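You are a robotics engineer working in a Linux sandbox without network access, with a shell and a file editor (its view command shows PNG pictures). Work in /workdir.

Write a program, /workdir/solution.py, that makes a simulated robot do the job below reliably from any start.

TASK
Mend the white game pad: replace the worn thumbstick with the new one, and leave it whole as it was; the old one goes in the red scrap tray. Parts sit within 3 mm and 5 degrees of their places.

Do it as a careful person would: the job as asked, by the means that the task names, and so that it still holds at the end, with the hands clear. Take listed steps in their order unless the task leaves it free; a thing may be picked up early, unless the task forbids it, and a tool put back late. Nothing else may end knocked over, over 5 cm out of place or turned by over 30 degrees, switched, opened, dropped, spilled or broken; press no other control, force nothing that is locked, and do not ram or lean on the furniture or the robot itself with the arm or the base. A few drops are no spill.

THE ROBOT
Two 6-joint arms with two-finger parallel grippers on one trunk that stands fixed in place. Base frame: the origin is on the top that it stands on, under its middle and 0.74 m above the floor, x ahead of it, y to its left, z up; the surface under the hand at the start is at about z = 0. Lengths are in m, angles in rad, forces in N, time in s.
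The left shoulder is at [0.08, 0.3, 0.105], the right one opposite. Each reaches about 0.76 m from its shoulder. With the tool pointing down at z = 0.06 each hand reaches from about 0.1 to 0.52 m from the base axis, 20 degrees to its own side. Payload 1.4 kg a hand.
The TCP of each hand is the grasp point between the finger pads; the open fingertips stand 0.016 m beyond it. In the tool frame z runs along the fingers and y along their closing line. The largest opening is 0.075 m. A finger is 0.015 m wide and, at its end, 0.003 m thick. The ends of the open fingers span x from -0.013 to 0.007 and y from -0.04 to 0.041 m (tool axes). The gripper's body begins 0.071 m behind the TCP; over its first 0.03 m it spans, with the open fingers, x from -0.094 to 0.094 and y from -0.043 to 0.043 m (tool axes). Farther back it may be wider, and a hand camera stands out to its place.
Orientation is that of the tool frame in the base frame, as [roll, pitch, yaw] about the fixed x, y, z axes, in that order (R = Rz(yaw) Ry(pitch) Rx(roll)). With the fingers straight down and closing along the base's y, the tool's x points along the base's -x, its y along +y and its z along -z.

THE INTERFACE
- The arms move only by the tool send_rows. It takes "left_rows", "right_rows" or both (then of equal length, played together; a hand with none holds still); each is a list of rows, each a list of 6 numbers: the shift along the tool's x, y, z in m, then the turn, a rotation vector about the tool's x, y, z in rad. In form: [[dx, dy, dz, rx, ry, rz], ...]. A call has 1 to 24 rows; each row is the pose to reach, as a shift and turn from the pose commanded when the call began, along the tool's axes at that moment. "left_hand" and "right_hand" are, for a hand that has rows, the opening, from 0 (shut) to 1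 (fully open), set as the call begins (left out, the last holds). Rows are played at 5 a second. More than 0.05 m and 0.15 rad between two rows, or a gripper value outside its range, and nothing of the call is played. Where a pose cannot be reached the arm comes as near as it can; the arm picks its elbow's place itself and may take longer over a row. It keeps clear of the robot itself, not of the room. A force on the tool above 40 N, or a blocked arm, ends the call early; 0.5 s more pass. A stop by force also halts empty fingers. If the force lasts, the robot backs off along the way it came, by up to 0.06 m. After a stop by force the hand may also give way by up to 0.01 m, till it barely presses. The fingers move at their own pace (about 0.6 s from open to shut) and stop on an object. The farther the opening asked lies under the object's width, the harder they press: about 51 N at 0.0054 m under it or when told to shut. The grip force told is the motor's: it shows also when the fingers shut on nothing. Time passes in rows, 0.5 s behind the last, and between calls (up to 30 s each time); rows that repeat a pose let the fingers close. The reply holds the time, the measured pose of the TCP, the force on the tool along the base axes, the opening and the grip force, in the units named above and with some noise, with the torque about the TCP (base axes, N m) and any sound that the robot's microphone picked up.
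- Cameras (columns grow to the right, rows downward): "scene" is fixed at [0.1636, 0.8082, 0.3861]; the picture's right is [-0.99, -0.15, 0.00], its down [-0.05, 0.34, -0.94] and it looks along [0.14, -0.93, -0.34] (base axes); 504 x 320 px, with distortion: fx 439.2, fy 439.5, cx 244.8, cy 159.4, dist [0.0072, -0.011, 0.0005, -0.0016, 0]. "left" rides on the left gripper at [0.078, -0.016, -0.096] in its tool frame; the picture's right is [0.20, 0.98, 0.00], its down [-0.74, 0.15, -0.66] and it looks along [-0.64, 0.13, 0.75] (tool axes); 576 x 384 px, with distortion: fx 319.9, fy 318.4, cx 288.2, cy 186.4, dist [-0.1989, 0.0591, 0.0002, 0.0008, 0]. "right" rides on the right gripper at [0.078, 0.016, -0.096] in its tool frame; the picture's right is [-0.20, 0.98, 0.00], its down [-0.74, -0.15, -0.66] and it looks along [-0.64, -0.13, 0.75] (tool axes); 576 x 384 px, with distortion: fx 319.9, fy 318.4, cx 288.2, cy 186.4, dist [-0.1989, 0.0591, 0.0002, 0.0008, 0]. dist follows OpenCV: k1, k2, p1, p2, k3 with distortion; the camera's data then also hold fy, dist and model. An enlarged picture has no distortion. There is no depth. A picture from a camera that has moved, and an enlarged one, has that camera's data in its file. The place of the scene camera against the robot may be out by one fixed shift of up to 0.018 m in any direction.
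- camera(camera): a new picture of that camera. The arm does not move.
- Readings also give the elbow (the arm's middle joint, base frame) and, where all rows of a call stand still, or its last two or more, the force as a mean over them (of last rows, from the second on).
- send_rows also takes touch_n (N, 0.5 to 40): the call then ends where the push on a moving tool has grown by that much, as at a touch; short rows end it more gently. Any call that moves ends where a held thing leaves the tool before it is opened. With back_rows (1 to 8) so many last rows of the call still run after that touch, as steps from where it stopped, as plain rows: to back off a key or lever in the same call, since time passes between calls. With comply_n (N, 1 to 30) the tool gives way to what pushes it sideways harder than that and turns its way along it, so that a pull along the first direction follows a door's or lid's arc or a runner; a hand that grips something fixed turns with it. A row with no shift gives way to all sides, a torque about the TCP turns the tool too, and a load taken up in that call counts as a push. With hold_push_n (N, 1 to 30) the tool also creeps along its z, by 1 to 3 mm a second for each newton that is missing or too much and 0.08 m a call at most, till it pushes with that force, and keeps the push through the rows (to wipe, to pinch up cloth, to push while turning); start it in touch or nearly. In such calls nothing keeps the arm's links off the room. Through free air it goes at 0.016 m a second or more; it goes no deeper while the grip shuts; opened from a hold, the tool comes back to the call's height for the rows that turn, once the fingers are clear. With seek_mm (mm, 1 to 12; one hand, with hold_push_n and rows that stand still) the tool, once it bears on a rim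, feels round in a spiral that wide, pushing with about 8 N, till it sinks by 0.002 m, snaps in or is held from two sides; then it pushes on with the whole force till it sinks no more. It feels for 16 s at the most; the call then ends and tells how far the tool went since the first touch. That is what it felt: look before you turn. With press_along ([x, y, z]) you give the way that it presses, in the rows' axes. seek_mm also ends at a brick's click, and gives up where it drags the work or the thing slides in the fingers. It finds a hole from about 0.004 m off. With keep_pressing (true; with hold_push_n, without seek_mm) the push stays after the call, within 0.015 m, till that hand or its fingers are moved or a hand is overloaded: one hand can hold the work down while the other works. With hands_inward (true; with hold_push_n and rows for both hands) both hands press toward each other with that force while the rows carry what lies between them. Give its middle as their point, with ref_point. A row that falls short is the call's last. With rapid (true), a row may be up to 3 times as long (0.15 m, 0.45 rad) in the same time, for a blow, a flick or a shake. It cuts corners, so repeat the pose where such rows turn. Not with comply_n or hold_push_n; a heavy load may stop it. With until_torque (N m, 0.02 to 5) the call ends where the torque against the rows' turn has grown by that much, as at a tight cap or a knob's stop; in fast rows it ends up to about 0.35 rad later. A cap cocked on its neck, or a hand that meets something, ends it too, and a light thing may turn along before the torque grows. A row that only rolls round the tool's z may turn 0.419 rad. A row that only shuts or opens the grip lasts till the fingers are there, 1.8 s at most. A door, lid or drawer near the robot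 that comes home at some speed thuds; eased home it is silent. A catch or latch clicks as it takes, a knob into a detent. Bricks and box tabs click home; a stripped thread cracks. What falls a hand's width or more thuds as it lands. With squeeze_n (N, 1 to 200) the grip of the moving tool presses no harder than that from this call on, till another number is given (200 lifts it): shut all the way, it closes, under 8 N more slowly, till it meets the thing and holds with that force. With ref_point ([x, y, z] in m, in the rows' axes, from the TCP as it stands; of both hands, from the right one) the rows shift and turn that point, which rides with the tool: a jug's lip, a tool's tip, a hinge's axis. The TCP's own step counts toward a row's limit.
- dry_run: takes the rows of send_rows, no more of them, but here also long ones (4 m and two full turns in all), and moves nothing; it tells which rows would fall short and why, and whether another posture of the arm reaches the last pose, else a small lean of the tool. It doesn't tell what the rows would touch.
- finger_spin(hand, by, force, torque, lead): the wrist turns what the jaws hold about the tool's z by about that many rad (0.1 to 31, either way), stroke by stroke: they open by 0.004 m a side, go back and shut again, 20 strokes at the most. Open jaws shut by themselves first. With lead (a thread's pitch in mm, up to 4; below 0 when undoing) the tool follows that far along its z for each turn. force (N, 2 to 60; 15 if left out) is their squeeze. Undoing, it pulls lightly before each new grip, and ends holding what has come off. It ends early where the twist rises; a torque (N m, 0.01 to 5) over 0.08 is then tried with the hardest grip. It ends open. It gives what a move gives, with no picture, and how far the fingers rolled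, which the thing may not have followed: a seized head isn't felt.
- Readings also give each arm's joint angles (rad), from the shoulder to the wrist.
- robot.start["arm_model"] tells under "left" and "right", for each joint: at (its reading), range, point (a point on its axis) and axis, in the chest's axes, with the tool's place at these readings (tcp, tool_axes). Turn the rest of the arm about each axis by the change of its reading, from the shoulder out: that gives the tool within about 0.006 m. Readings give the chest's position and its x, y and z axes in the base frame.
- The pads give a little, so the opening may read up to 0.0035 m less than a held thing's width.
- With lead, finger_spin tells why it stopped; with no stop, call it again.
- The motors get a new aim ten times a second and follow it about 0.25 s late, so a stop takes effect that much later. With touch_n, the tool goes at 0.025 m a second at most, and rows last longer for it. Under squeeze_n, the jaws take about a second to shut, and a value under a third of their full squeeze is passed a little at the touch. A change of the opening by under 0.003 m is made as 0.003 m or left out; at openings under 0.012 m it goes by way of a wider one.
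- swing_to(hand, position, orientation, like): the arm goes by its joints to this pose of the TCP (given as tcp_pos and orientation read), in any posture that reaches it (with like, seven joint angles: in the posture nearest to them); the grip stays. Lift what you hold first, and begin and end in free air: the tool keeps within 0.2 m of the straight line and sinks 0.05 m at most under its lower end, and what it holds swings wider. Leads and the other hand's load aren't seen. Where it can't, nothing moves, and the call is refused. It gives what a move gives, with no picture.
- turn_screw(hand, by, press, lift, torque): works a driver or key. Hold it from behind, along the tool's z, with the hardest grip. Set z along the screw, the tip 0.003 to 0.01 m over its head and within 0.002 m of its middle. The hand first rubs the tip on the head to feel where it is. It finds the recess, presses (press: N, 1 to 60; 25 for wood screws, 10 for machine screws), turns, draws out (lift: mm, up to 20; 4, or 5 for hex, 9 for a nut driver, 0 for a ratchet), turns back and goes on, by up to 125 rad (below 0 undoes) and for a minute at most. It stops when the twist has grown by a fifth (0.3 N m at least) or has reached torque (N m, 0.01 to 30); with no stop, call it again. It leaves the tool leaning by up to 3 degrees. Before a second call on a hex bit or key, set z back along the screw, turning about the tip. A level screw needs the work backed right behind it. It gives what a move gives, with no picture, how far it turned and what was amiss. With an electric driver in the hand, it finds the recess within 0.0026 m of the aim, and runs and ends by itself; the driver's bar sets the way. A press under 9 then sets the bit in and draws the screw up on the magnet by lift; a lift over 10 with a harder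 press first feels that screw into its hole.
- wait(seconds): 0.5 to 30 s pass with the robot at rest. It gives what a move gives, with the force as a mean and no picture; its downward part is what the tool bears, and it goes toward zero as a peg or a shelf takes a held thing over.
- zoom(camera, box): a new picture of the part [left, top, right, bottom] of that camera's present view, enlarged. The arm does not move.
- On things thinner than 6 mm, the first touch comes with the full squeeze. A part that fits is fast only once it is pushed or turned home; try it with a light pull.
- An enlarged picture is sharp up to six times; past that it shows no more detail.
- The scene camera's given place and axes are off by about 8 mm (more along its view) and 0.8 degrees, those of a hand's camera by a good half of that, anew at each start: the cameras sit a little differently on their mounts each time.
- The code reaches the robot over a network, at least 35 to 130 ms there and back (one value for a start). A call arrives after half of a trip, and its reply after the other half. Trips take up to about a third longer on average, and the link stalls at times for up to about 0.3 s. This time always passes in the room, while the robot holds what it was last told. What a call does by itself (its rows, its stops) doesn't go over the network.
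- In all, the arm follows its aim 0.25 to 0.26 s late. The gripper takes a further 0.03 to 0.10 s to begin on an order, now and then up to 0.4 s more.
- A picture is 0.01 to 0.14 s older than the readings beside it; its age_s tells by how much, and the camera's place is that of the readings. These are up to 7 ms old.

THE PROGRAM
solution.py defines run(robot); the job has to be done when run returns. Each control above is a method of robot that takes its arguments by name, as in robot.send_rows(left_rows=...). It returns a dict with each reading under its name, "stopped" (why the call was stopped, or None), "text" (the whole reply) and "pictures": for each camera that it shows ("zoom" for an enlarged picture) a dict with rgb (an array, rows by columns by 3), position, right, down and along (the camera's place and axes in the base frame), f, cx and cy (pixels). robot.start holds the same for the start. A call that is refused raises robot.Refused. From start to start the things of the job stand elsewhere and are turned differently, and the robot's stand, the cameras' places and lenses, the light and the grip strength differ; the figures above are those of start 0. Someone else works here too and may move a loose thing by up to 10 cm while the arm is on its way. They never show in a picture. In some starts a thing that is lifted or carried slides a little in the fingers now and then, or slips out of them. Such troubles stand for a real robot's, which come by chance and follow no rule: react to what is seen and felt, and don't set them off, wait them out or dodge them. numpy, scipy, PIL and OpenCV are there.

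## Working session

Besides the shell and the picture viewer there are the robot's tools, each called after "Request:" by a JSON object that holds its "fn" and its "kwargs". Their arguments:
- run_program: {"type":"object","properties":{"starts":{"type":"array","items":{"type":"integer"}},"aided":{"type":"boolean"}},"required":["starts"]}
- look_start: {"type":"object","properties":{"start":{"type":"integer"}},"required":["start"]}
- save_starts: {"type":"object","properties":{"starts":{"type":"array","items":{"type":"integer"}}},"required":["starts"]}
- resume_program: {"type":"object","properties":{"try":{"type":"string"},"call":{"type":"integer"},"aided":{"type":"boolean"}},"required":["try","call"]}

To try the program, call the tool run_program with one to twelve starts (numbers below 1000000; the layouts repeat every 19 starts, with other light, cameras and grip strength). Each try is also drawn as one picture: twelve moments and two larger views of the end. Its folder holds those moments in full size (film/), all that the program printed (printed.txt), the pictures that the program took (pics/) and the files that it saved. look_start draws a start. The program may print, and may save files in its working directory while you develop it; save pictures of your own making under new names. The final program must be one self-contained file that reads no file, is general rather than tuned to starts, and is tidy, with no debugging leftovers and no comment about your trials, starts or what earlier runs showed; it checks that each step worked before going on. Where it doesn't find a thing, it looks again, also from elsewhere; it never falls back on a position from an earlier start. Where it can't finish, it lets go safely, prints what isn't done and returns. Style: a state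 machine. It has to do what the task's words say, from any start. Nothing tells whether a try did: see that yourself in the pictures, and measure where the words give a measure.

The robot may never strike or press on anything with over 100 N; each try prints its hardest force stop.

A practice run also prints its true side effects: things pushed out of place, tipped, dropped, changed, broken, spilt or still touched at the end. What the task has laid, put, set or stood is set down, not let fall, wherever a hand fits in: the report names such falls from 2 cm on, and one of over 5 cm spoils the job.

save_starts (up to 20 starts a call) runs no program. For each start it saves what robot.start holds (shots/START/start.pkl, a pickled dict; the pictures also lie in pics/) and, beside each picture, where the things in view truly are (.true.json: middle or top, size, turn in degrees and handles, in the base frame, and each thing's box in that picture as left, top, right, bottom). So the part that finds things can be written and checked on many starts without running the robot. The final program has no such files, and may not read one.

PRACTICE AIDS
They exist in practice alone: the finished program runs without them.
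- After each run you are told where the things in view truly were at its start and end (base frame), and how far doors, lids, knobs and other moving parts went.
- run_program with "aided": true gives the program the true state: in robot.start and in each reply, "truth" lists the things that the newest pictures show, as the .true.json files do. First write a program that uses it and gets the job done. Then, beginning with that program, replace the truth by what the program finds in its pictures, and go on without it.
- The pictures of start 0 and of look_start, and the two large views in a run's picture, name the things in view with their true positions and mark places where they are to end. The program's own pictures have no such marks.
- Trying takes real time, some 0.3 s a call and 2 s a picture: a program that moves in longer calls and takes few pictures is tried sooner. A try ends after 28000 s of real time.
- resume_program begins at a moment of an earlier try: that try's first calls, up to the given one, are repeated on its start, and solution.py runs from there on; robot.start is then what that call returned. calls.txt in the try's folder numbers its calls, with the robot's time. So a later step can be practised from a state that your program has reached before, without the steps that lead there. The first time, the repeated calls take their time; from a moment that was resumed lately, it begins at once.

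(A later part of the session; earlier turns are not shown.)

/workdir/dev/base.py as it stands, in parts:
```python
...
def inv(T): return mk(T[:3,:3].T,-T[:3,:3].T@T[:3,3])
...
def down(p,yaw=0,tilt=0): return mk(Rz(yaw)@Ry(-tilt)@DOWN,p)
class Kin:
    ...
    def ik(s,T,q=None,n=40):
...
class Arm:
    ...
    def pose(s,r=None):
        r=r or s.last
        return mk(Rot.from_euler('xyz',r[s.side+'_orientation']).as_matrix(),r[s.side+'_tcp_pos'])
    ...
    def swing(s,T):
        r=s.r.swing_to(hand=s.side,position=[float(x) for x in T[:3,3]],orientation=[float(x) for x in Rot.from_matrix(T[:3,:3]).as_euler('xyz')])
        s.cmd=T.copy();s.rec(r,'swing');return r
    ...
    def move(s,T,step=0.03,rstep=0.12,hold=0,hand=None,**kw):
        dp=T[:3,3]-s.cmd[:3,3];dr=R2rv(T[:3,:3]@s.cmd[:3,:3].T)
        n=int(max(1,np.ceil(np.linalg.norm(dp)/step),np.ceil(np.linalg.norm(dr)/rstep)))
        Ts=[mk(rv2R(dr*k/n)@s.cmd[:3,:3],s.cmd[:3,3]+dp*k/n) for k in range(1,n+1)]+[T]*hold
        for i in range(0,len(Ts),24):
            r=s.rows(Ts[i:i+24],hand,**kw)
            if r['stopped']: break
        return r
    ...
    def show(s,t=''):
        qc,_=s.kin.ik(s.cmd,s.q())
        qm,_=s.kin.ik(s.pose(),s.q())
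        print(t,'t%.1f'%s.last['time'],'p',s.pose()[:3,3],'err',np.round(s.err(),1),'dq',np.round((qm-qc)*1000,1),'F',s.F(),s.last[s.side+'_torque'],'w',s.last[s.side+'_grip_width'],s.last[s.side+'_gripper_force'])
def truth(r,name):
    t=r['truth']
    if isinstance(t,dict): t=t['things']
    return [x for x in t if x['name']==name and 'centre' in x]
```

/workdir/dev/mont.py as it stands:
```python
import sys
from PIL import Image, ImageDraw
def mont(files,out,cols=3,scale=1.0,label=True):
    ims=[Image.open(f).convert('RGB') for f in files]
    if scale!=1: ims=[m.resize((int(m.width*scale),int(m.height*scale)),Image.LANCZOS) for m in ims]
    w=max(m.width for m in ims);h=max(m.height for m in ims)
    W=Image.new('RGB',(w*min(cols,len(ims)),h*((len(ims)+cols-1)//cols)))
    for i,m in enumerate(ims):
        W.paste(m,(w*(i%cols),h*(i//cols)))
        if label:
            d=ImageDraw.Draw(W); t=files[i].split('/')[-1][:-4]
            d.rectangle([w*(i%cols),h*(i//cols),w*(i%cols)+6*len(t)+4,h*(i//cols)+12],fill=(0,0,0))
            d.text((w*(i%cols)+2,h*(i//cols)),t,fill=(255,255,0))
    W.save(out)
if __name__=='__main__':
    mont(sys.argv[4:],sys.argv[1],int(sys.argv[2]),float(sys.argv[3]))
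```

View /workdir/dev/m.png

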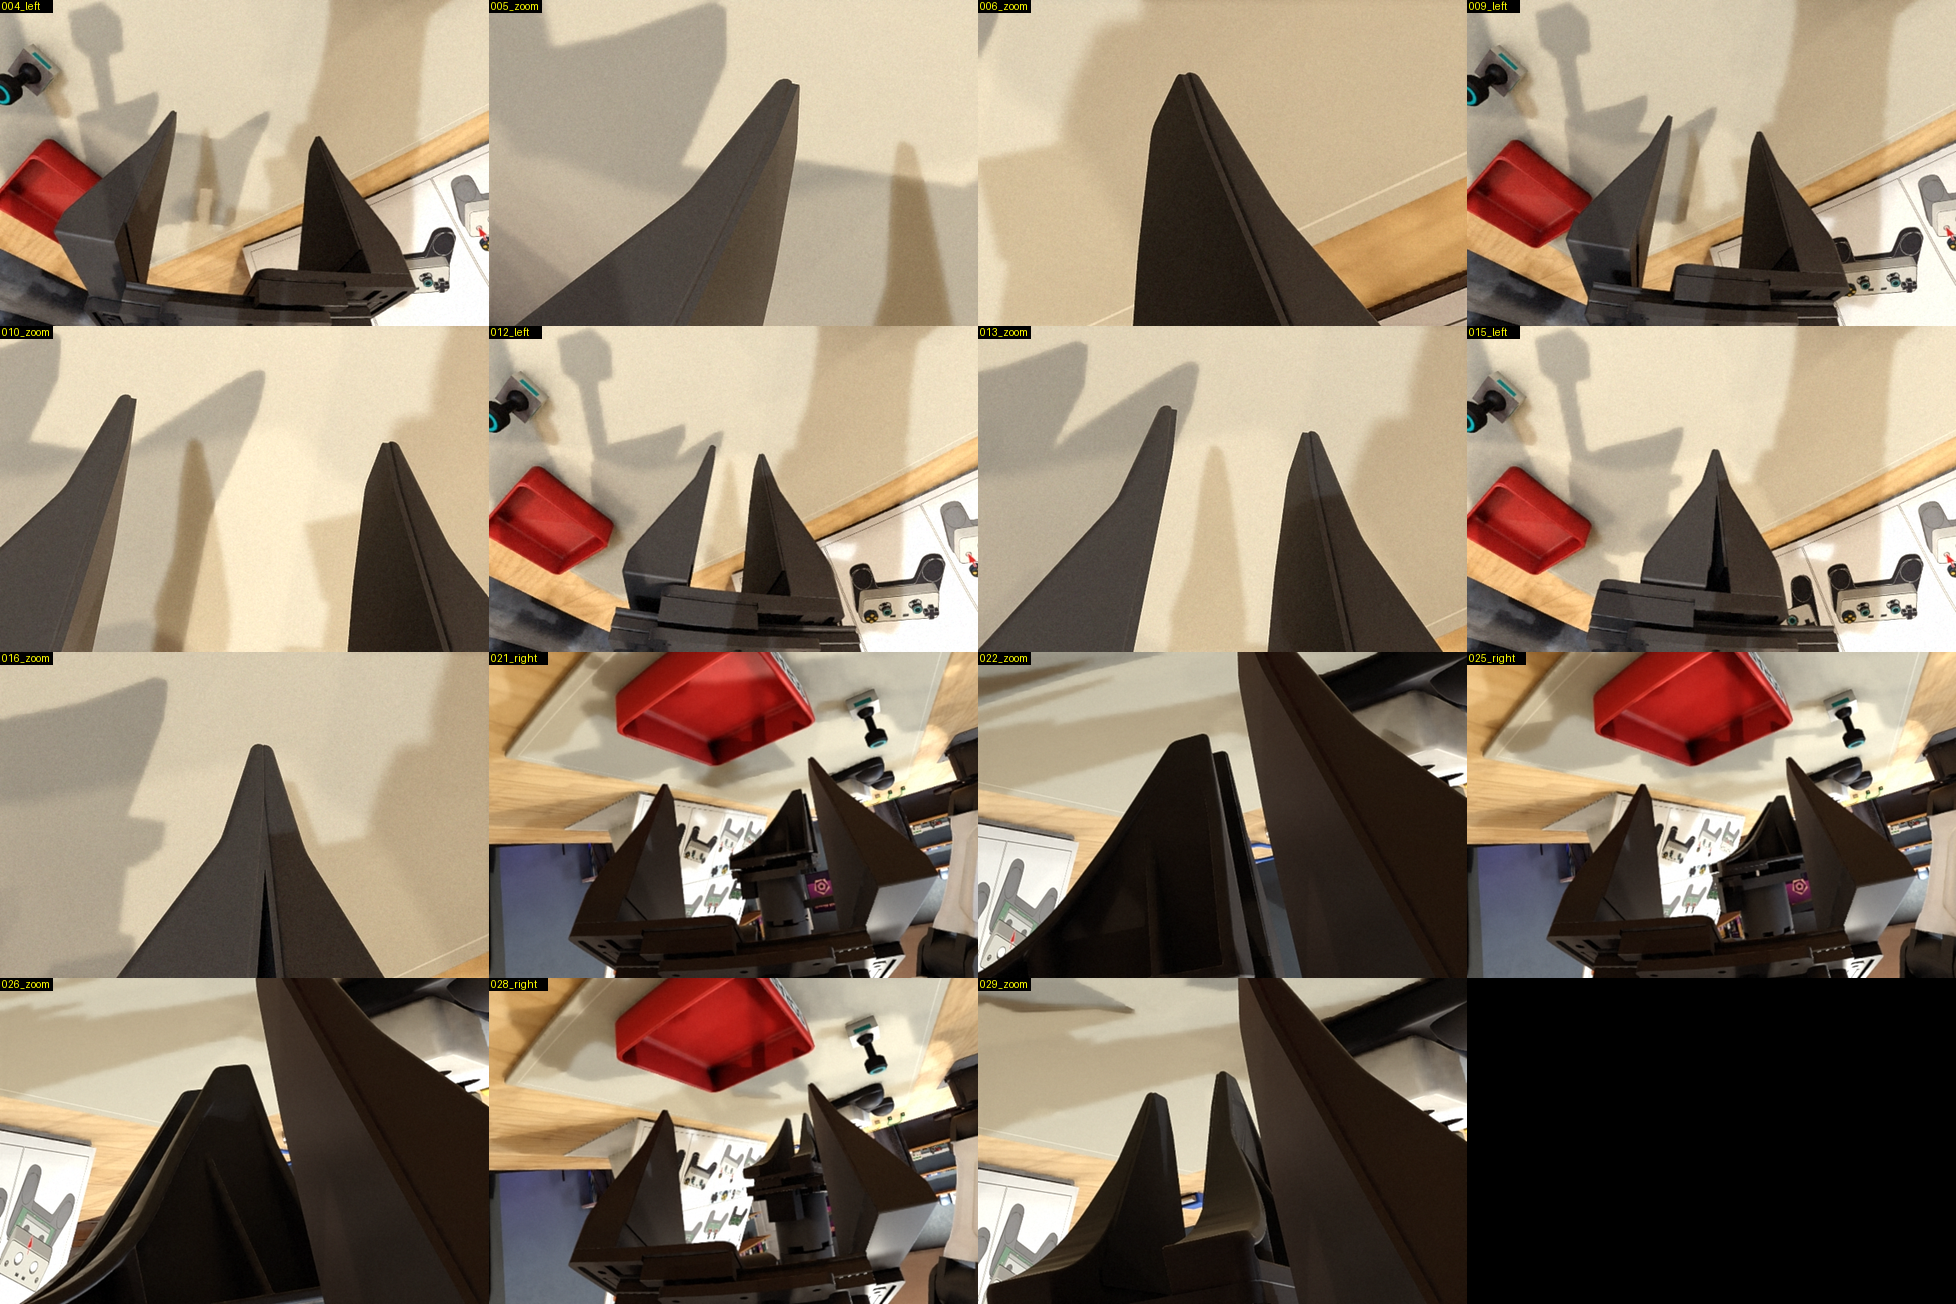

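```bash
cd /workdir
cat >> dev/base.py <<'EOF'
def pix(p,X):
    d=np.asarray(X)-p['position'];z=d@p['along'];x=d@p['right']/z;y=d@p['down']/z
    if 'dist' in p:
        k=p['dist'];r2=x*x+y*y;s=1+k[0]*r2+k[1]*r2*r2;x=x*s;y=y*s
    return np.array([p['cx']+p['f']*x,p['cy']+p.get('fy',p['f'])*y])
CAMT={'left':[0.078,-0.016,-0.096],'right':[0.078,0.016,-0.096]}
def zoomat(robot,side,u,v,k):
    w=288/k;h=192/k;u=float(np.clip(u,w,576-w));v=float(np.clip(v,h,384-h))
    return robot.zoom(camera=side,box=[u-w,v-h,u+w,v+h])
def camnow(A):
    p=dict(A.r.start['pictures'][A.side]);D=A.pose()@inv(A.pose(A.r.start))
    p['position']=D[:3,:3]@p['position']+D[:3,3]
    for k in('right','down','along'): p[k]=D[:3,:3]@p[k]
    return p
def lookat(A,X,k):
    u,v=pix(camnow(A),X);r=zoomat(A.r,A.side,u,v,k);A.log.append(dict(kind='pic',side=A.side,pic=r['pictures']['zoom'],r={a:b for a,b in A.last.items() if a!='pictures'},cmd=A.cmd.copy(),truth=r.get('truth')));return r
EOF
cat > dev/e3.py <<'EOF'
def run(robot):
    log=[];L=Arm(robot,'left',log);R=Arm(robot,'right',log)
    fp=truth(robot.start,'face plate')[0];c=np.array(fp['centre']);th=np.radians(fp['yaw'])
    L.swing(down(c+[0,0,0.09],th+np.pi/2))
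    r=robot.zoom(camera='left',box=[0,0,576,384]);print(r['text'],{k:v for k,v in r['pictures']['zoom'].items() if k!='rgb'},r.keys())
    for yaw,tilt,back,dz in((1.57,0,0.0,0.06),(1.57,0,0.03,0.06),(1.57,0.4,0.04,0.05),(1.57,0.6,0.06,0.02),(2.3,0.3,0.03,0.06),(3.0,0,0.03,0.06),(3.0,0.5,0.06,0.05),(0.8,0,0.03,0.06),(0.8,0.5,0.04,0.06),(0,0.0,0.03,0.06),(0,0.5,0.06,0.06),(-0.5,0.3,0.04,0.07)):
        y=th+yaw
        T=down(c+[-back*np.cos(y),-back*np.sin(y),dz],y,tilt)
        q,e=L.kin.ik(T,L.q())
        if e>1e-4 or (q<L.kin.rng[:,0]).any() or (q>L.kin.rng[:,1]).any(): print('skip',yaw,tilt);continue
        U=L.cmd.copy();U[2,3]=0.12;L.move(U);U=T.copy();U[2,3]=0.12;L.move(U);L.move(T,hold=3);L.show()
        lookat(L,c+[0,0,0.005],1.6)
    pickle.dump(log,open('log.pkl','wb'))
EOF
cat dev/base.py dev/e3.py > solution.py
```

```text
(no output)
```

Request:
{"fn": "run_program", "kwargs": {"starts": [2], "aided": true}}

```text
start 2: the program ran to its end; ended at 46 s after 46 calls; force stops 0; side effects: none; picture: runs/008_start2/film.png
truly, at the start (base frame, m): game pad body middle [0.354, 0.169, 0.029], turned -81.0 degrees; thumbstick middle [0.225, -0.095, 0.027], turned -90.0 degrees; thumbstick middle [0.373, 0.146, 0.041], turned -81.0 degrees; stick bracket middle [0.374, 0.172, 0.029], turned -81.0 degrees; face plate middle [0.376, 0.172, 0.033], turned -81.0 degrees; direction cross middle [0.377, 0.224, 0.051], turned -81.0 degrees; button disc middle [0.393, 0.123, 0.052], turned -81.0 degrees; worn thumbstick middle [0.365, 0.197, 0.041], turned -81.0 degrees; red scrap tray middle [0.305, -0.19, 0.019], turned -90.0 degrees; beige work mat middle [0.305, 0.065, 0.003], turned -90.0 degrees; white usb plug middle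 [0.386, 0.55, 0.006], turned -180.0 degrees; white usb plug middle [0.424, 0.55, 0.006], turned 180.0 degrees; black video plug middle [0.349, 0.55, 0.006], turned 180.0 degrees; blue usb plug middle [0.461, 0.55, 0.006], turned -180.0 degrees; blue usb plug middle [0.499, 0.55, 0.006], turned 180.0 degrees; game pad leaflet middle [0.619, -0.033, 0.133], turned -83.0 degrees
truly, at the end (base frame, m): game pad body middle [0.354, 0.169, 0.029], turned -81.0 degrees; thumbstick middle [0.225, -0.095, 0.027], turned -90.0 degrees; thumbstick middle [0.373, 0.146, 0.041], turned -81.0 degrees; stick bracket middle [0.374, 0.172, 0.029], turned -81.0 degrees; face plate middle [0.376, 0.172, 0.033], turned -81.0 degrees; direction cross middle [0.377, 0.224, 0.051], turned -81.0 degrees; button disc middle [0.393, 0.123, 0.052], turned -81.0 degrees; worn thumbstick middle [0.365, 0.197, 0.041], turned -81.0 degrees; red scrap tray middle [0.305, -0.19, 0.019], turned -90.0 degrees; beige work mat middle [0.305, 0.065, 0.003], turned -90.0 degrees; game pad leaflet middle [0.619, -0.033, 0.133], turned -83.0 degrees; white usb plug middle [0.386, 0.55, 0.006], turned -180.0 degrees; black video plug middle [0.349, 0.55, 0.006], turned 180.0 degrees; white usb plug middle [0.424, 0.55, 0.006], turned 180.0 degrees; blue usb plug middle [0.461, 0.55, 0.006], turned -180.0 degrees; blue usb plug middle [0.499, 0.55, 0.006], turned 180.0 degrees
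0.83 times; it has an f, cx and cy of its own {'position': array([0.3004, 0.1443, 0.2133]), 'right': array([-0.3052,  0.9522, -0.0094]), 'down': array([0.7204, 0.2373, 0.6516]), 'along': array([ 0.6227,  0.1921, -0.7585]), 'f': 264.6, 'cx': 289.1, 'cy': 186.5, 'age_s': 0.09} dict_keys(['stopped', 'text', '0.83 times; it has an f, cx and cy of its own', 'truth', 'pictures'])
 t4.0 p [0.3706 0.1694 0.0919] err [-5.4 -2.6 -1.1 -0.1  1.5 -1. ] dq [  8.3   7.8  -1.9  18.  -10.4  -8.5] F [ 6.  -2.3  1.6] [-0.01, 0.2, -0.08] w 0.0751 0.0
 t7.0 p [0.3436 0.1683 0.0896] err [-2.8  1.  -3.4  0.   1.8 -0.4] dq [ -3.8  18.7  -5.6  16.6 -10.2 -11.7] F [ 6.3 -1.6  1.9] [-0.01, 0.14, -0.09] w 0.0751 0.0
 t10.7 p [0.3341 0.1658 0.0845] err [-2.4  0.   1.5  0.1  1.3 -0.8] dq [ -2.7   8.5 -18.2  28.2 -14.3 -12.8] F [ 3.1 -2.   2.2] [-0.02, 0.14, -0.1] w 0.0751 0.0
 t14.4 p [0.3146 0.1622 0.0577] err [-2.1 -0.5  4.7 -0.4  0.6 -0.7] dq [ -3.4 -11.8 -13.   26.1 -17.5  -8.6] F [0.7 0.7 2.3] [0.05, 0.17, -0.12] w 0.0751 0.0
 t19.4 p [0.3555 0.1514 0.1014] err [-1.5  2.6  8.4  0.7 -0.4 -0.9] dq [  2.4 -15.3 -14.2  24.   13.2 -14.3] F [ 0.5 -0.6  3.1] [0.19, 0.11, -0.04] w 0.0751 0.0
 t23.6 p [0.3743 0.142  0.1016] err [-2.2 -0.   8.6  0.7 -0.6 -1.3] dq [  9.1 -12.5 -20.7  27.7  15.8 -13.7] F [-0.6 -0.8  2.7] [0.12, 0.11, -0.13] w 0.0751 0.0
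skip 3.0 0.5
 t30.1 p [0.3505 0.1929 0.0934] err [-1.   3.6  0.4  1.1  0.9  1. ] dq [ -5.2  11.7 -12.9  22.4  11.2  11.9] F [ 6.1 -2.1  2.6] [0.14, 0.08, 0.09] w 0.0751 0.0
 t33.9 p [0.3421 0.1965 0.093 ] err [-1.2  1.5  0.   0.7  1.1  1. ] dq [  2.4  11.8 -16.3  24.7  14.1  14.5] F [ 3.2 -0.4  2.6] [0.06, 0.12, 0.08] w 0.0751 0.1
 t38.2 p [0.3672 0.2023 0.1022] err [-4.1  0.7  9.2 -1.  -0.1  1. ] dq [ -5.4 -23.7  -8.7  24.4 -15.   11.8] F [ 0.5 -1.2  2.8] [0.02, 0.14, 0.08] w 0.0751 0.0
 t42.0 p [0.3626 0.2334 0.091 ] err [-4.   2.1 -2.   1.   1.8  0.4] dq [  2.   12.8 -10.1  26.7  14.8   9.1] F [ 4.2 -0.3  1.4] [0.08, 0.18, 0.05] w 0.0751 0.1
 t45.7 p [0.3864 0.2092 0.1137] err [-3.  -0.5 10.7 -1.  -0.   1. ] dq [ -4.8 -18.3 -18.6  28.3 -16.8  12.5] F [-1.2  0.8  2.6] [-0.01, 0.12, 0.06] w 0.0751 0.0
```

```bash
cd /workdir; head -3 runs/008_start2/printed.txt;  python3 dev/mont.py dev/m.png 4 0.8 $(ls runs/008_start2/pics/*.png | grep -v 000_ | tail -12)
```

```text
0.83 times; it has an f, cx and cy of its own {'position': array([0.3004, 0.1443, 0.2133]), 'right': array([-0.3052,  0.9522, -0.0094]), 'down': array([0.7204, 0.2373, 0.6516]), 'along': array([ 0.6227,  0.1921, -0.7585]), 'f': 264.6, 'cx': 289.1, 'cy': 186.5, 'age_s': 0.09} dict_keys(['stopped', 'text', '0.83 times; it has an f, cx and cy of its own', 'truth', 'pictures'])
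 t4.0 p [0.3706 0.1694 0.0919] err [-5.4 -2.6 -1.1 -0.1  1.5 -1. ] dq [  8.3   7.8  -1.9  18.  -10.4  -8.5] F [ 6.  -2.3  1.6] [-0.01, 0.2, -0.08] w 0.0751 0.0
 t7.0 p [0.3436 0.1683 0.0896] err [-2.8  1.  -3.4  0.   1.8 -0.4] dq [ -3.8  18.7  -5.6  16.6 -10.2 -11.7] F [ 6.3 -1.6  1.9] [-0.01, 0.14, -0.09] w 0.0751 0.0
```

View /workdir/dev/m.png

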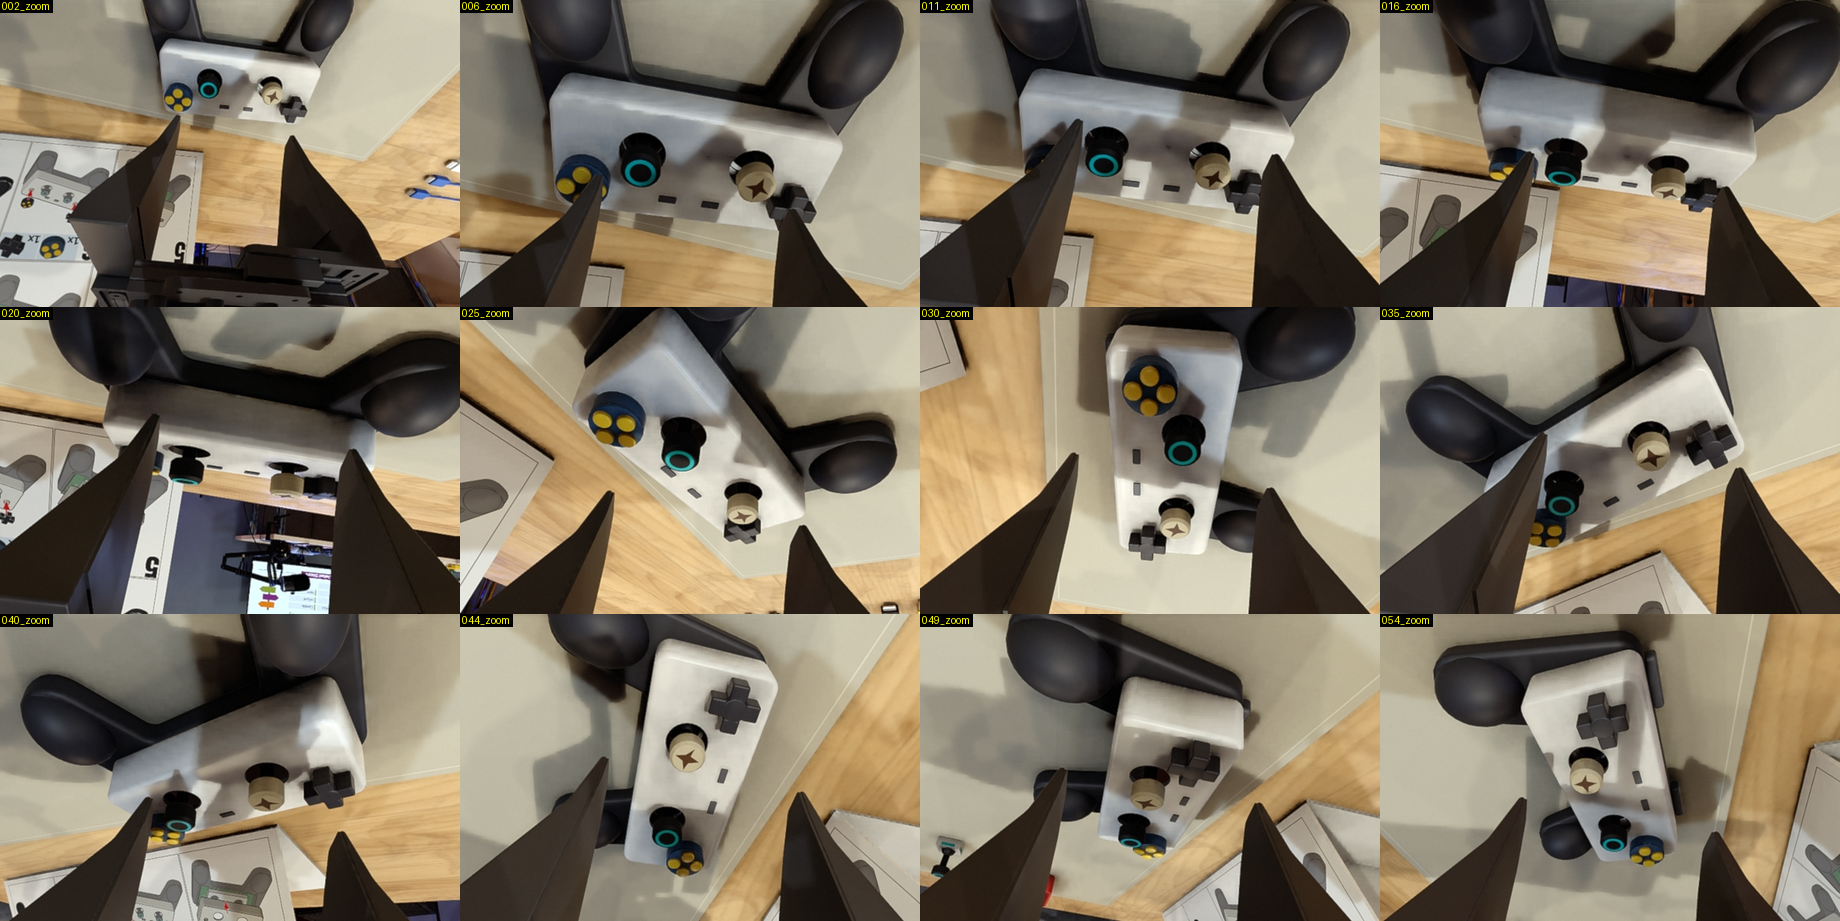

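```bash
cd /workdir; mkdir -p src; cat > src/a_geom.py <<'EOF'
import cv2
import numpy as np
from scipy.spatial import ConvexHull
from scipy.spatial.transform import Rotation

# --------------------------------------------------------------------------
# Geometry.  Lengths are in mm, angles in rad, poses are 4 x 4 matrices.
# --------------------------------------------------------------------------
PI = np.pi
DEG = PI / 180


def rot(vector):
    return cv2.Rodrigues(np.asarray(vector, float))[0]


def rotvec(matrix):
    return Rotation.from_matrix(matrix[:3, :3]).as_rotvec()


def pose(position=(0, 0, 0), rotation=None):
    result = np.eye(4)
    result[:3, 3] = position
    if rotation is not None:
        result[:3, :3] = rotation
    return result


def flat(x, y, z, yaw=0.0):
    return pose((x, y, z), rot((0, 0, yaw)))


def inv(frame):
    return pose(-frame[:3, :3].T @ frame[:3, 3], frame[:3, :3].T)


def apply(frame, points):
    return np.asarray(points, float) @ frame[:3, :3].T + frame[:3, 3]


def twist(frame):
    return np.r_[frame[:3, 3], rotvec(frame)]


def from_twist(values):
    return pose(values[:3], rot(values[3:6]))


def shifted(frame, shift):
    return pose(frame[:3, 3] + shift, frame[:3, :3])


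def unit(vectors):
    vectors = np.asarray(vectors, float)
    return vectors / np.maximum(np.linalg.norm(vectors, axis=-1, keepdims=True), 1e-9)


def wrap(angle, period=2 * PI):
    return (angle + period / 2) % period - period / 2


def yaw_of(frame):
    return np.arctan2(frame[1, 0] - frame[0, 1], frame[0, 0] + frame[1, 1])


def tilt_of(frame):
    return np.arccos(np.clip(frame[2, 2], -1, 1))


EOF
cat > src/b_shape.py <<'EOF'
# --------------------------------------------------------------------------
# Edge models: outlines are lofted into solids whose contours can be drawn
# for any point of view.
# --------------------------------------------------------------------------
ANY, DARK, LIGHT, TEAL, YELLOW, BLUE, ORANGE, GREEN, RED = range(9)


def circle(radius, x=0.0, y=0.0, count=40):
    angles = np.arange(count) * 2 * PI / count
    normals = np.c_[np.cos(angles), np.sin(angles)]
    return normals * radius + (x, y), normals


def polygon(corners, radii, step=1.5):
    """Points and outward normals of a counter-clockwise polygon with round corners."""
    corners = np.asarray(corners, float)
    arcs = []
    for i, radius in enumerate(np.broadcast_to(radii, len(corners))):
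        before = unit(corners[i] - corners[i - 1])
        after = unit(corners[(i + 1) % len(corners)] - corners[i])
        turn = np.arctan2(before[0] * after[1] - before[1] * after[0], before @ after)
        count = int(abs(turn) / 0.25) + 2
        angles = np.arctan2(-before[0], before[1]) + np.linspace(0, turn, count)
        normals = np.c_[np.cos(angles), np.sin(angles)]
        first = corners[i] - before * radius * np.tan(abs(turn) / 2)
        arcs.append((first + np.sign(turn) * radius * (normals - normals[0]), normals))
    points, normals = [], []
    for (arc, arc_normals), (following, _) in zip(arcs, arcs[1:] + arcs[:1]):
        count = int(np.linalg.norm(following[0] - arc[-1]) / step + 0.37) + 2
        side = np.linspace(arc[-1], following[0], count)[1:-1]
        points += [arc, side]
        normals += [arc_normals, np.tile(arc_normals[-1], (len(side), 1))]
    return np.vstack(points), np.vstack(normals)


def oblong(width, depth, radius=0.05, x=0.0, y=0.0, step=1.5):
    corners = np.array([(1, -1), (1, 1), (-1, 1), (-1, -1)]) * (width / 2, depth / 2)
    return polygon(corners + (x, y), radius, step)


def hole(outline):
    return outline[0][::-1], -outline[1][::-1]


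def wall(low, high, top=0.0, bottom=0.0):
    """Profile (inset, height) of an upright wall with rounded ends."""
    quarter = np.linspace(0, PI / 2, 6)
    start = [(bottom * (1 - np.sin(a)), low + bottom * (1 - np.cos(a))) for a in quarter]
    end = [(top * (1 - np.cos(a)), high - top * (1 - np.sin(a))) for a in quarter]
    return (start if bottom else start[:1]) + (end if top else end[:1])


class Shape:
    """Candidate contour pieces of a rigid thing, and the blocks that hide what is behind."""

    # Columns of `edges`: middle, direction, both face normals, outward direction,
    # length, look as an outline, look as a crease (-1: none).
    def __init__(self):
        self.edges = np.zeros((0, 18))
        self.blocks = []

    def _add(self, start, end, first, second, out, look, crease):
        start, end, first, second, out = (
            np.reshape(a, (-1, 3)) for a in np.broadcast_arrays(start, end, first, second, out))
        length = np.linalg.norm(end - start, axis=1)
        rows = np.c_[(start + end) / 2, unit(end - start), first, second, unit(out), length,
                     np.full(len(start), look), np.full(len(start), crease)]
        self.edges = np.vstack([self.edges, rows[length > 0.25]])

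    def loft(self, outline, profile, look, crease=-1, foot=True, solid=True):
        points, normals = outline
        profile = np.asarray(profile, float)
        grid = np.array([np.c_[points - normals * inset, np.full(len(points), z)]
                         for inset, z in profile])
        sides = unit(normals + np.roll(normals, -1, 0))
        slopes = unit(np.vstack([(-1, 0), np.diff(profile, axis=0), (1, 0)]))
        faces = np.array([np.c_[sides * rise, np.full(len(sides), run)] for run, rise in slopes])
        for j, ring in enumerate(grid):
            sharp = slopes[j] @ slopes[j + 1] < 0.85
            kind = (look if j == 0 and foot else crease if j else -1) if sharp else -1
            self._add(ring, np.roll(ring, -1, 0), faces[j], faces[j + 1],
                      faces[j] + faces[j + 1], look, kind)
            if j:
                previous = np.roll(faces[j], 1, 0)
                bent = np.sum(previous * faces[j], 1) < 0.99999
                count = int(np.linalg.norm(profile[j] - profile[j - 1]) / 1.5 + 0.37) + 2
                line = np.linspace(grid[j - 1][bent], ring[bent], count)
                self._add(line[:-1], line[1:], previous[bent], faces[j][bent],
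                          previous[bent] + faces[j][bent], look, -1)
        if solid:
            self.block(outline, profile[0, 1], profile[-1, 1], shrink=0.3 + 0.5 * profile[-1, 0])

    def paint(self, outline, z, look, frame=np.eye(4)):
        """An edge between two colours on a flat face."""
        points, normals = outline
        ring = apply(frame, np.c_[points, np.full(len(points), z)])
        out = np.c_[normals + np.roll(normals, -1, 0), np.zeros(len(points))] @ frame[:3, :3].T
        self._add(ring, np.roll(ring, -1, 0), frame[:3, 2], frame[:3, 2], out, look, look)

    def block(self, outline, low, high, holes=(), shrink=0.3):
        points = outline[0] - outline[1] * shrink
        corner, far = points.min(0) - 0.5, points.max(0) + 0.5
        mask = np.zeros(np.ceil((far - corner) * 5).astype(int)[::-1] + 1, np.uint8)
        for ring, value in [(points, 1)] + [(h[0] + h[1] * 0.3, 0) for h in holes]:
            cv2.fillPoly(mask, [np.round((ring - corner) * 5).astype(np.int32)], value)
        self.blocks.append((np.eye(4), np.r_[corner, low + 0.15], np.r_[far, high - 0.15], mask))

    def placed(self, frame, hiding_only=False):
        result = Shape()
        if not hiding_only:
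            result.edges = self.edges.copy()
            result.edges[:, :3] = apply(frame, self.edges[:, :3])
            for k in (3, 6, 9, 12):
                result.edges[:, k:k + 3] = self.edges[:, k:k + 3] @ frame[:3, :3].T
        result.blocks = [(b[0] @ inv(frame),) + b[1:] for b in self.blocks]
        return result

    def __add__(self, other):
        result = Shape()
        result.edges = np.vstack([self.edges, other.edges])
        result.blocks = self.blocks + other.blocks
        return result

    def hides(self, points, eye):
        """Which of the points cannot be seen from the eye."""
        hidden = np.zeros(len(points), bool)
        for into, low, high, mask in self.blocks:
            start = apply(into, points)
            way = apply(into, eye) - start
            way[np.abs(way) < 1e-9] = 1e-9
            a, b = (low - start) / way, (high - start) / way
            enter, leave = np.minimum(a, b).max(1).clip(0), np.maximum(a, b).min(1).clip(None, 1)
            hit = np.flatnonzero((leave > enter) & ~hidden)
            along = np.linspace(enter[hit], leave[hit], 14)[..., None]
            cells = np.round((start[hit, :2] + along * way[hit, :2] - low[:2]) * 5).astype(int)
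            hidden[hit] = mask[cells[..., 1], cells[..., 0]].any(0)
        return hidden

    def contour(self, eye):
        """Indices and looks of the pieces that show as edges from the eye."""
        ray = unit(eye - self.edges[:, :3])
        first, second = (np.sum(ray * self.edges[:, k:k + 3], 1) for k in (6, 9))
        outline = (first > 0) != (second > 0)
        crease = (np.minimum(first, second) > 0.06) & (self.edges[:, 17] >= 0)
        index = np.flatnonzero(outline | crease)
        index = index[~self.hides(self.edges[index, :3], eye)]
        return index, np.where(outline, self.edges[:, 16], self.edges[:, 17])[index].astype(int)


EOF
cat > src/d_view.py <<'EOF'
# --------------------------------------------------------------------------
# Pictures, and fitting edge models to them.
# --------------------------------------------------------------------------
# How the colour changes from outside to inside of an edge, by look (R, G, B).
CONTRASTS = np.array([(0, 0, 0), (-.33, -.34, -.33), (.33, .34, .33), (-.9, .7, .6), (.6, .5, -1.),
                      (-1., -.2, .7), (.9, -.45, -.75), (-.5, .1, -.5), (.7, -.8, -.5)])


class View:
    """An enlarged (so undistorted) picture with its camera's pose in some frame."""

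    def __init__(self, picture, camera, cover=()):
        self.rgb = picture["rgb"]
        self.image = cv2.GaussianBlur(self.rgb.astype(np.float32), (0, 0), 0.8)
        self.focal = float(picture["f"])
        self.centre = np.array([picture["cx"], picture["cy"]], float) - 0.5
        self.size = np.array(self.rgb.shape[1::-1])
        self.camera = camera
        self.cover = cover  # convex bodies in front, as planes in the camera's frame

    def project(self, local):
        return local[..., :2] / np.maximum(local[..., 2:], 1.0) * self.focal + self.centre

    def pixels(self, points):
        return self.project(apply(inv(self.camera), points))

    def rays(self, pixels):
        pixels = np.asarray(pixels, float)
        local = np.concatenate([(pixels - self.centre) / self.focal, np.ones_like(pixels[..., :1])], -1)
        return unit(local @ self.camera[:3, :3].T)

    def on_level(self, pixels, z):
        rays = self.rays(pixels)
        return self.camera[:3, 3] + rays * (z - self.camera[2, 3]) / np.minimum(rays[..., 2:], -1e-3)

    def shows(self, local, margin=4):
        """Which points (camera frame) lie in the picture and not behind the fingers."""
        pixels = self.project(local)
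        seen = ((pixels > margin) & (pixels < self.size - 1 - margin)).all(1) & (local[:, 2] > 20)
        for planes in self.cover:
            slope = local @ planes[:, :3].T
            limit = -planes[:, 3] / np.where(np.abs(slope) < 1e-9, 1e-9, slope)
            enter = np.where(slope < 0, limit, 0).max(1)
            leave = np.where(slope >= 0, limit, 1).min(1).clip(None, 1)
            seen &= enter >= leave
        return seen

    def sample(self, pixels, image=None):
        pixels = np.ascontiguousarray(pixels, np.float32)
        return cv2.remap(self.image if image is None else image, pixels, None, cv2.INTER_LINEAR,
                         borderMode=cv2.BORDER_REPLICATE)


class Trace:
    """The contour of a shape as one view should show it."""

    def __init__(self, view, shape, frame, others=None):
        self.view = view
        eye = view.camera[:3, 3]
        index, looks = shape.contour(apply(inv(frame), eye))
        points = shape.edges[index, :3]
        keep = view.shows(apply(inv(view.camera) @ frame, points))
        if others is not None:
            keep &= ~others.hides(apply(frame, points), eye)
        self.index, self.looks = index[keep], looks[keep]
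        self.edges = shape.edges[self.index]
        self.update(frame)

    def update(self, frame):
        into = inv(self.view.camera) @ frame
        points = self.edges[:, :3]
        self.local = apply(into, points)
        self.pixels = self.view.project(self.local)
        along = self.view.project(apply(into, points + 0.1 * self.edges[:, 3:6])) - self.pixels
        out = self.view.project(apply(into, points + 0.1 * self.edges[:, 12:15])) - self.pixels
        normals = unit(along[:, ::-1] * (1, -1))
        self.normals = normals * np.where(np.sum(normals * out, 1) < 0, -1, 1)[:, None]
        self.lengths = np.minimum(np.linalg.norm(along, axis=1) * 10 * self.edges[:, 15], 12)

    def jacobian(self, frame):
        """Change of each piece's place along its normal with a twist in the shape's frame."""
        depth = self.local[:, 2:]
        gradient = np.c_[self.normals, -np.sum(self.normals * self.local[:, :2] / depth, 1)]
        gradient = (gradient * self.view.focal / depth) @ (inv(self.view.camera) @ frame)[:3, :3]
        return np.c_[gradient, np.cross(self.edges[:, :3], gradient)]

    def responses(self, reach):
        """Edge strength across each piece, raw and as a share of the brightness there."""
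        steps = np.arange(-reach - 2, reach + 3)
        across = self.pixels[:, None] + self.normals[:, None] * steps[:, None]
        side = self.normals[:, None, ::-1] * (1.3, -1.3)
        colours = sum(self.view.sample(across + k * side) for k in (-1, 0, 1)) / 3
        change = (colours[:, :-2] - colours[:, 2:]) / 2
        raw = np.where((self.looks == ANY)[:, None], np.sqrt(np.mean(change ** 2, 2)),
                       np.einsum("nkc,nc->nk", change, CONTRASTS[self.looks]))
        return raw, raw / (colours[:, 1:-1].mean(2) + 45)

    def measure(self, reach):
        """Offset of the likeliest edge from each piece, and how clear that edge is (0 to 1)."""
        raw, share = self.responses(reach)
        before, middle, after = raw[:, :-2], raw[:, 1:-1], raw[:, 2:]
        steps = np.arange(-reach, reach + 1)
        clear = np.tanh(np.maximum(share[:, 1:-1] - 0.006, 0) / 0.06)
        clear *= (middle >= before) & (middle > after)
        best = np.argmax(clear * np.exp(-0.7 * (steps / reach) ** 2), 1)
        pick = np.arange(len(best)), best
        bend = np.minimum(before[pick] - 2 * middle[pick] + after[pick], -1e-6)
        fine = np.clip((before[pick] - after[pick]) / (2 * bend), -0.5, 0.5)
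        return steps[best] + fine, clear[pick]


class Fit:
    """A fitted pose, the share of the contour that the pictures bear out, and its spread."""

    def __init__(self, frame, score=0.0, length=0.0, spread=np.full(6, np.inf)):
        self.frame, self.score, self.length, self.spread = frame, score, length, spread


def refine(views, shape, frame, sigma, others=None, reaches=(10, 7, 5, 3, 3, 2), centre=None):
    """Moves a shape's pose onto the edges in the views; sigma holds it near `centre`."""
    centre = frame if centre is None else centre
    prior = np.diag(1 / np.asarray(sigma, float) ** 2)
    for reach in reaches:
        traces = [t for t in (Trace(v, shape, frame, others) for v in views) if len(t.index)]
        if sum(len(t.index) for t in traces) < 12:
            return Fit(frame)
        offsets, clear = np.hstack([t.measure(reach) for t in traces])
        slopes = np.vstack([t.jacobian(frame) for t in traces])
        lengths = np.hstack([t.lengths for t in traces])
        drift, step = twist(inv(centre) @ frame), np.zeros(6)
        for scale in (0.6, 0.45, 0.3, 0.3):
            error = (offsets - slopes @ step) / (scale * reach)
            weight = clear * lengths / 12 / (1 + error ** 2) ** 2 / (0.3 * reach) ** 2
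            normal = slopes.T @ (slopes * weight[:, None]) + prior
            step = np.linalg.solve(normal, slopes.T @ (offsets * weight) - prior @ drift)
        frame = frame @ from_twist(step)
    support = np.minimum(clear * 2, 1) * np.exp(-((offsets - slopes @ step) / 1.3) ** 2)
    return Fit(frame, support @ lengths / lengths.sum(), lengths.sum(),
               np.sqrt(np.diag(np.linalg.inv(normal))))


def edge_maps(view, shrink):
    """Coarse edge strength along x and y for every look."""
    small = cv2.resize(view.image, None, fx=1 / shrink, fy=1 / shrink, interpolation=cv2.INTER_AREA)
    small = cv2.GaussianBlur(small, (0, 0), 0.7)
    level = small.mean(2, keepdims=True) + 45
    slopes = [cv2.Sobel(small, cv2.CV_32F, *order, scale=-1 / 8) / level for order in ((1, 0), (0, 1))]
    contrasts = np.vstack([CONTRASTS[LIGHT], CONTRASTS[1:]]).astype(np.float32)
    maps = np.stack([s @ contrasts.T for s in slopes], -1)
    strength = np.linalg.norm(maps, axis=-1, keepdims=True) + 1e-6
    return maps / strength * np.tanh(np.maximum(strength - 0.008, 0) / 0.08)


def search(view, shape, frames, reach, others=None, shrink=3, keep=3):
    """Slides each pose across the picture by up to `reach` mm; the best matches first."""
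    maps = edge_maps(view, shrink)
    rows, columns = maps.shape[:2]
    found = []
    for frame in frames:
        trace = Trace(view, shape, frame, others)
        if len(trace.index) < 12:
            continue
        total = np.cumsum(trace.lengths)
        pick = np.searchsorted(total, np.linspace(0, total[-1], 162)[1:-1])
        depth = np.median(trace.local[:, 2])
        span = int(np.clip(reach * view.focal / depth / shrink, 1, 70))
        cells = np.round((trace.pixels[pick] + 0.5) / shrink - 0.5).astype(int)
        score = np.zeros((2 * span + 1, 2 * span + 1), np.float32)
        for (u, v), normal, look in zip(cells, trace.normals[pick], trace.looks[pick]):
            top, left = max(v - span, 0), max(u - span, 0)
            bottom, right = min(v + span + 1, rows), min(u + span + 1, columns)
            match = maps[top:bottom, left:right, look] @ normal.astype(np.float32)
            score[top - v + span:bottom - v + span, left - u + span:right - u + span] += (
                match * match if look == ANY else match * np.abs(match.clip(-0.5)))
        v, u = np.unravel_index(np.argmax(score), score.shape)
        slide = np.array([u - span, v - span, 0]) * shrink * depth / view.focal
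        found.append((score[v, u] / len(pick), shifted(frame, view.camera[:3, :3] @ slide)))
    return [frame for _, frame in sorted(found, key=lambda item: -item[0])[:keep]]


EOF
cat > dev/model0.py <<'EOF'
P0=dict(pw=132,pd=58,pr=6,pf=2.5,hs=10.5,sx=26,sy=-7,px=51,py=9,rx=8,ry=14,rw=8,rd=4,rz=46.3,
 cr=8.5,cz0=54,cz=62,cf=0.5,t0=4.3,t1=6.3,tz=62.2,dr=12,dz=55,df=0.5,br=3.3,bo=6.8,bz=57,bf=0.4,xs=11.5,xw=4.2,xz=56,xf=0.6,
 b1x=66,b1y=31,b2x=84,b2y=-80,b3x=52,b3y=-82,b4x=36,b4y=-30,b1r=8,b2r=14,b3r=14,b4r=5,bz1=20,bf1=2.5,bf0=2.5)
def m_body(P):
    s=Shape()
    c=[(P['b4x'],P['b4y']),(P['b3x'],P['b3y']),(P['b2x'],P['b2y']),(P['b1x'],P['b1y'])]
    r=[P['b4r'],P['b3r'],P['b2r'],P['b1r']]
    s.loft(polygon(c+[(-x,y) for x,y in c[::-1]],r+r[::-1],2.5),wall(6,P['bz1'],P['bf1'],P['bf0']),DARK)
    for k in(-1,1): s.block(circle(17,k*62,-52),20,30)
    return s
def m_plate(P):
    s=Shape();o=oblong(P['pw'],P['pd'],P['pr'],step=2.5)
    s.loft(o,wall(20,46,P['pf']),ANY,solid=False)
    hs=[circle(P['hs'],k*P['sx'],P['sy']) for k in(-1,1)]
    for h in hs: s.loft(hole(h),wall(44,46),LIGHT,crease=LIGHT,foot=False,solid=False)
    s.block(o,44,46,hs,shrink=P['pf']+0.3);s.block(o,20,44,[oblong(P['pw']-4,P['pd']-4,4)],shrink=0.4)
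    for k in(-1,1): s.paint(oblong(P['rw'],P['rd'],0.3,k*P['rx'],P['ry'],1),P['rz'],DARK)
    return s
def m_stick(P,worn):
    s=Shape()
    s.loft(circle(P['cr']),wall(P['cz0'],P['cz'],P['cf']),ANY if worn else DARK)
    if not worn:
        s.paint(circle(P['t1']),P['tz'],TEAL);s.paint(hole(circle(P['t0'])),P['tz'],TEAL)
    return s
def m_disc(P):
    s=Shape();s.loft(circle(P['dr']),wall(46,P['dz'],P['df']),BLUE)
    for a in range(4): s.loft(circle(P['br'],P['bo']*np.cos(a*PI/2),P['bo']*np.sin(a*PI/2),20),wall(P['dz'],P['bz'],P['bf']),YELLOW)
    return s
def m_cross(P):
    s=Shape();a,b=P['xs'],P['xw']
    c=[apply(flat(0,0,0,k*PI/2),(x,y,0))[:2] for k in range(4) for x,y in((a,-b),(a,b),(b,b))]
    s.loft(polygon(c,[P['xf'],P['xf'],0.05]*4,1),wall(46,P['xz'],P['xf']),DARK)
    return s
def whole(P):
    return m_body(P)+m_plate(P)+m_stick(P,1).placed(flat(-P['sx'],P['sy'],0))+m_stick(P,0).placed(flat(P['sx'],P['sy'],0))+m_disc(P).placed(flat(P['px'],P['py'],0))+m_cross(P).placed(flat(-P['px'],P['py'],0))
EOF
cat > dev/lib.py <<'EOF'
import pickle,json,sys,time,glob,os
for f in ('a_geom','b_shape','d_view'): exec(open(f'/workdir/src/{f}.py').read())
np.set_printoptions(precision=3,suppress=True,linewidth=200)
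def campose(p):
    R=Rotation.from_matrix(np.c_[p['right'],p['down'],p['along']]).as_matrix()
    return pose(np.array(p['position'])*1000,R)
def toolpose(r,side): return pose(np.array(r[side+'_tcp_pos'])*1000,Rotation.from_euler('xyz',r[side+'_orientation']).as_matrix())
COL=[(255,0,255),(255,0,0),(0,255,0),(255,128,0),(0,0,255),(255,255,0),(0,255,255),(255,255,255),(0,255,255)]
def draw(view,items,k=2):
    im=cv2.resize(view.rgb,None,fx=k,fy=k,interpolation=cv2.INTER_CUBIC)
    for it in items:
        t=Trace(view,*it)
        for p,l in zip(t.pixels,t.looks): cv2.circle(im,tuple(int(x) for x in np.round(((p+0.5)*k-0.5)*16)),int(8*k) if k>1 else 10,COL[l],-1,cv2.LINE_AA,4)
    return im
def grid(ims,out,cols=3):
    h=max(i.shape[0] for i in ims);w=max(i.shape[1] for i in ims)
    W=np.zeros((h*((len(ims)+cols-1)//cols),w*min(cols,len(ims)),3),np.uint8)
    for i,m in enumerate(ims): W[h*(i//cols):h*(i//cols)+m.shape[0],w*(i%cols):w*(i%cols)+m.shape[1]]=m
    cv2.imwrite(out,W[...,::-1])
EOF
cat > dev/t2.py <<'EOF'
exec(open('dev/lib.py').read());exec(open('dev/model0.py').read())
log=pickle.load(open('runs/008_start2/log.pkl','rb'))
S=whole(P0);print(len(S.edges))
F=flat(376,172,0,-81*DEG);ims=[];out=[]
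for e in log:
    if e['kind']!='pic': continue
    v=View(e['pic'],campose(e['pic']))
    t=time.time()
    fr=search(v,S,[F],25)[0]
    f=refine([v],S,fr,[10,10,10,.1,.1,.1],reaches=(14,10,10,7,7,5,3,3,2))
    print(round(time.time()-t,2),round(f.score,2),twist(inv(F)@f.frame)*[1,1,1,57.3,57.3,57.3],f.spread*[1,1,1,57.3,57.3,57.3])
    ims.append(draw(v,[(S,f.frame)],1));out.append((e['pic'],f.frame))
grid(ims[:9],'dev/m.png')
pickle.dump(out,open('dev/views8.pkl','wb'))
EOF
python3 dev/t2.py
```

```text
9818
0.2 0.48 [-1.4    3.342 -4.888 -0.28  -2.711 -0.231] [0.099 0.079 0.153 0.125 0.126 0.076]
0.15 0.46 [ 0.515  2.035 -5.456  0.141 -2.456 -0.299] [0.116 0.1   0.181 0.161 0.144 0.096]
0.15 0.39 [-1.044  2.565 -8.032 -2.244 -1.034 -0.473] [0.146 0.257 0.146 0.245 0.171 0.21 ]
0.16 0.4 [ -1.649   5.395 -10.175  -2.91   -0.55   -0.781] [0.136 0.315 0.092 0.16  0.144 0.263]
0.15 0.6 [-7.556 -4.398 -9.85  -2.561 -1.465  0.122] [0.129 0.11  0.134 0.134 0.098 0.077]
0.16 0.58 [ -2.162 -10.832  -7.826  -3.507  -2.492  -0.328] [0.125 0.122 0.171 0.144 0.112 0.065]
0.16 0.49 [ 6.293  3.    -6.867 -0.545 -2.898 -0.994] [0.156 0.115 0.169 0.168 0.182 0.098]
0.16 0.49 [ 9.042  7.8   -4.797 -0.615 -2.825 -2.82 ] [0.163 0.182 0.146 0.169 0.143 0.147]
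0.16 0.61 [12.888 -1.328 -8.744 -2.361 -3.688 -0.968] [0.135 0.101 0.155 0.14  0.134 0.059]
0.15 0.46 [17.317  4.429  3.041 -0.247 -3.587 -0.54 ] [0.235 0.118 0.143 0.151 0.119 0.077]
0.16 0.5 [16.493 -1.998  0.217 -1.219 -3.478 -0.94 ] [0.129 0.141 0.155 0.17  0.105 0.073]
```

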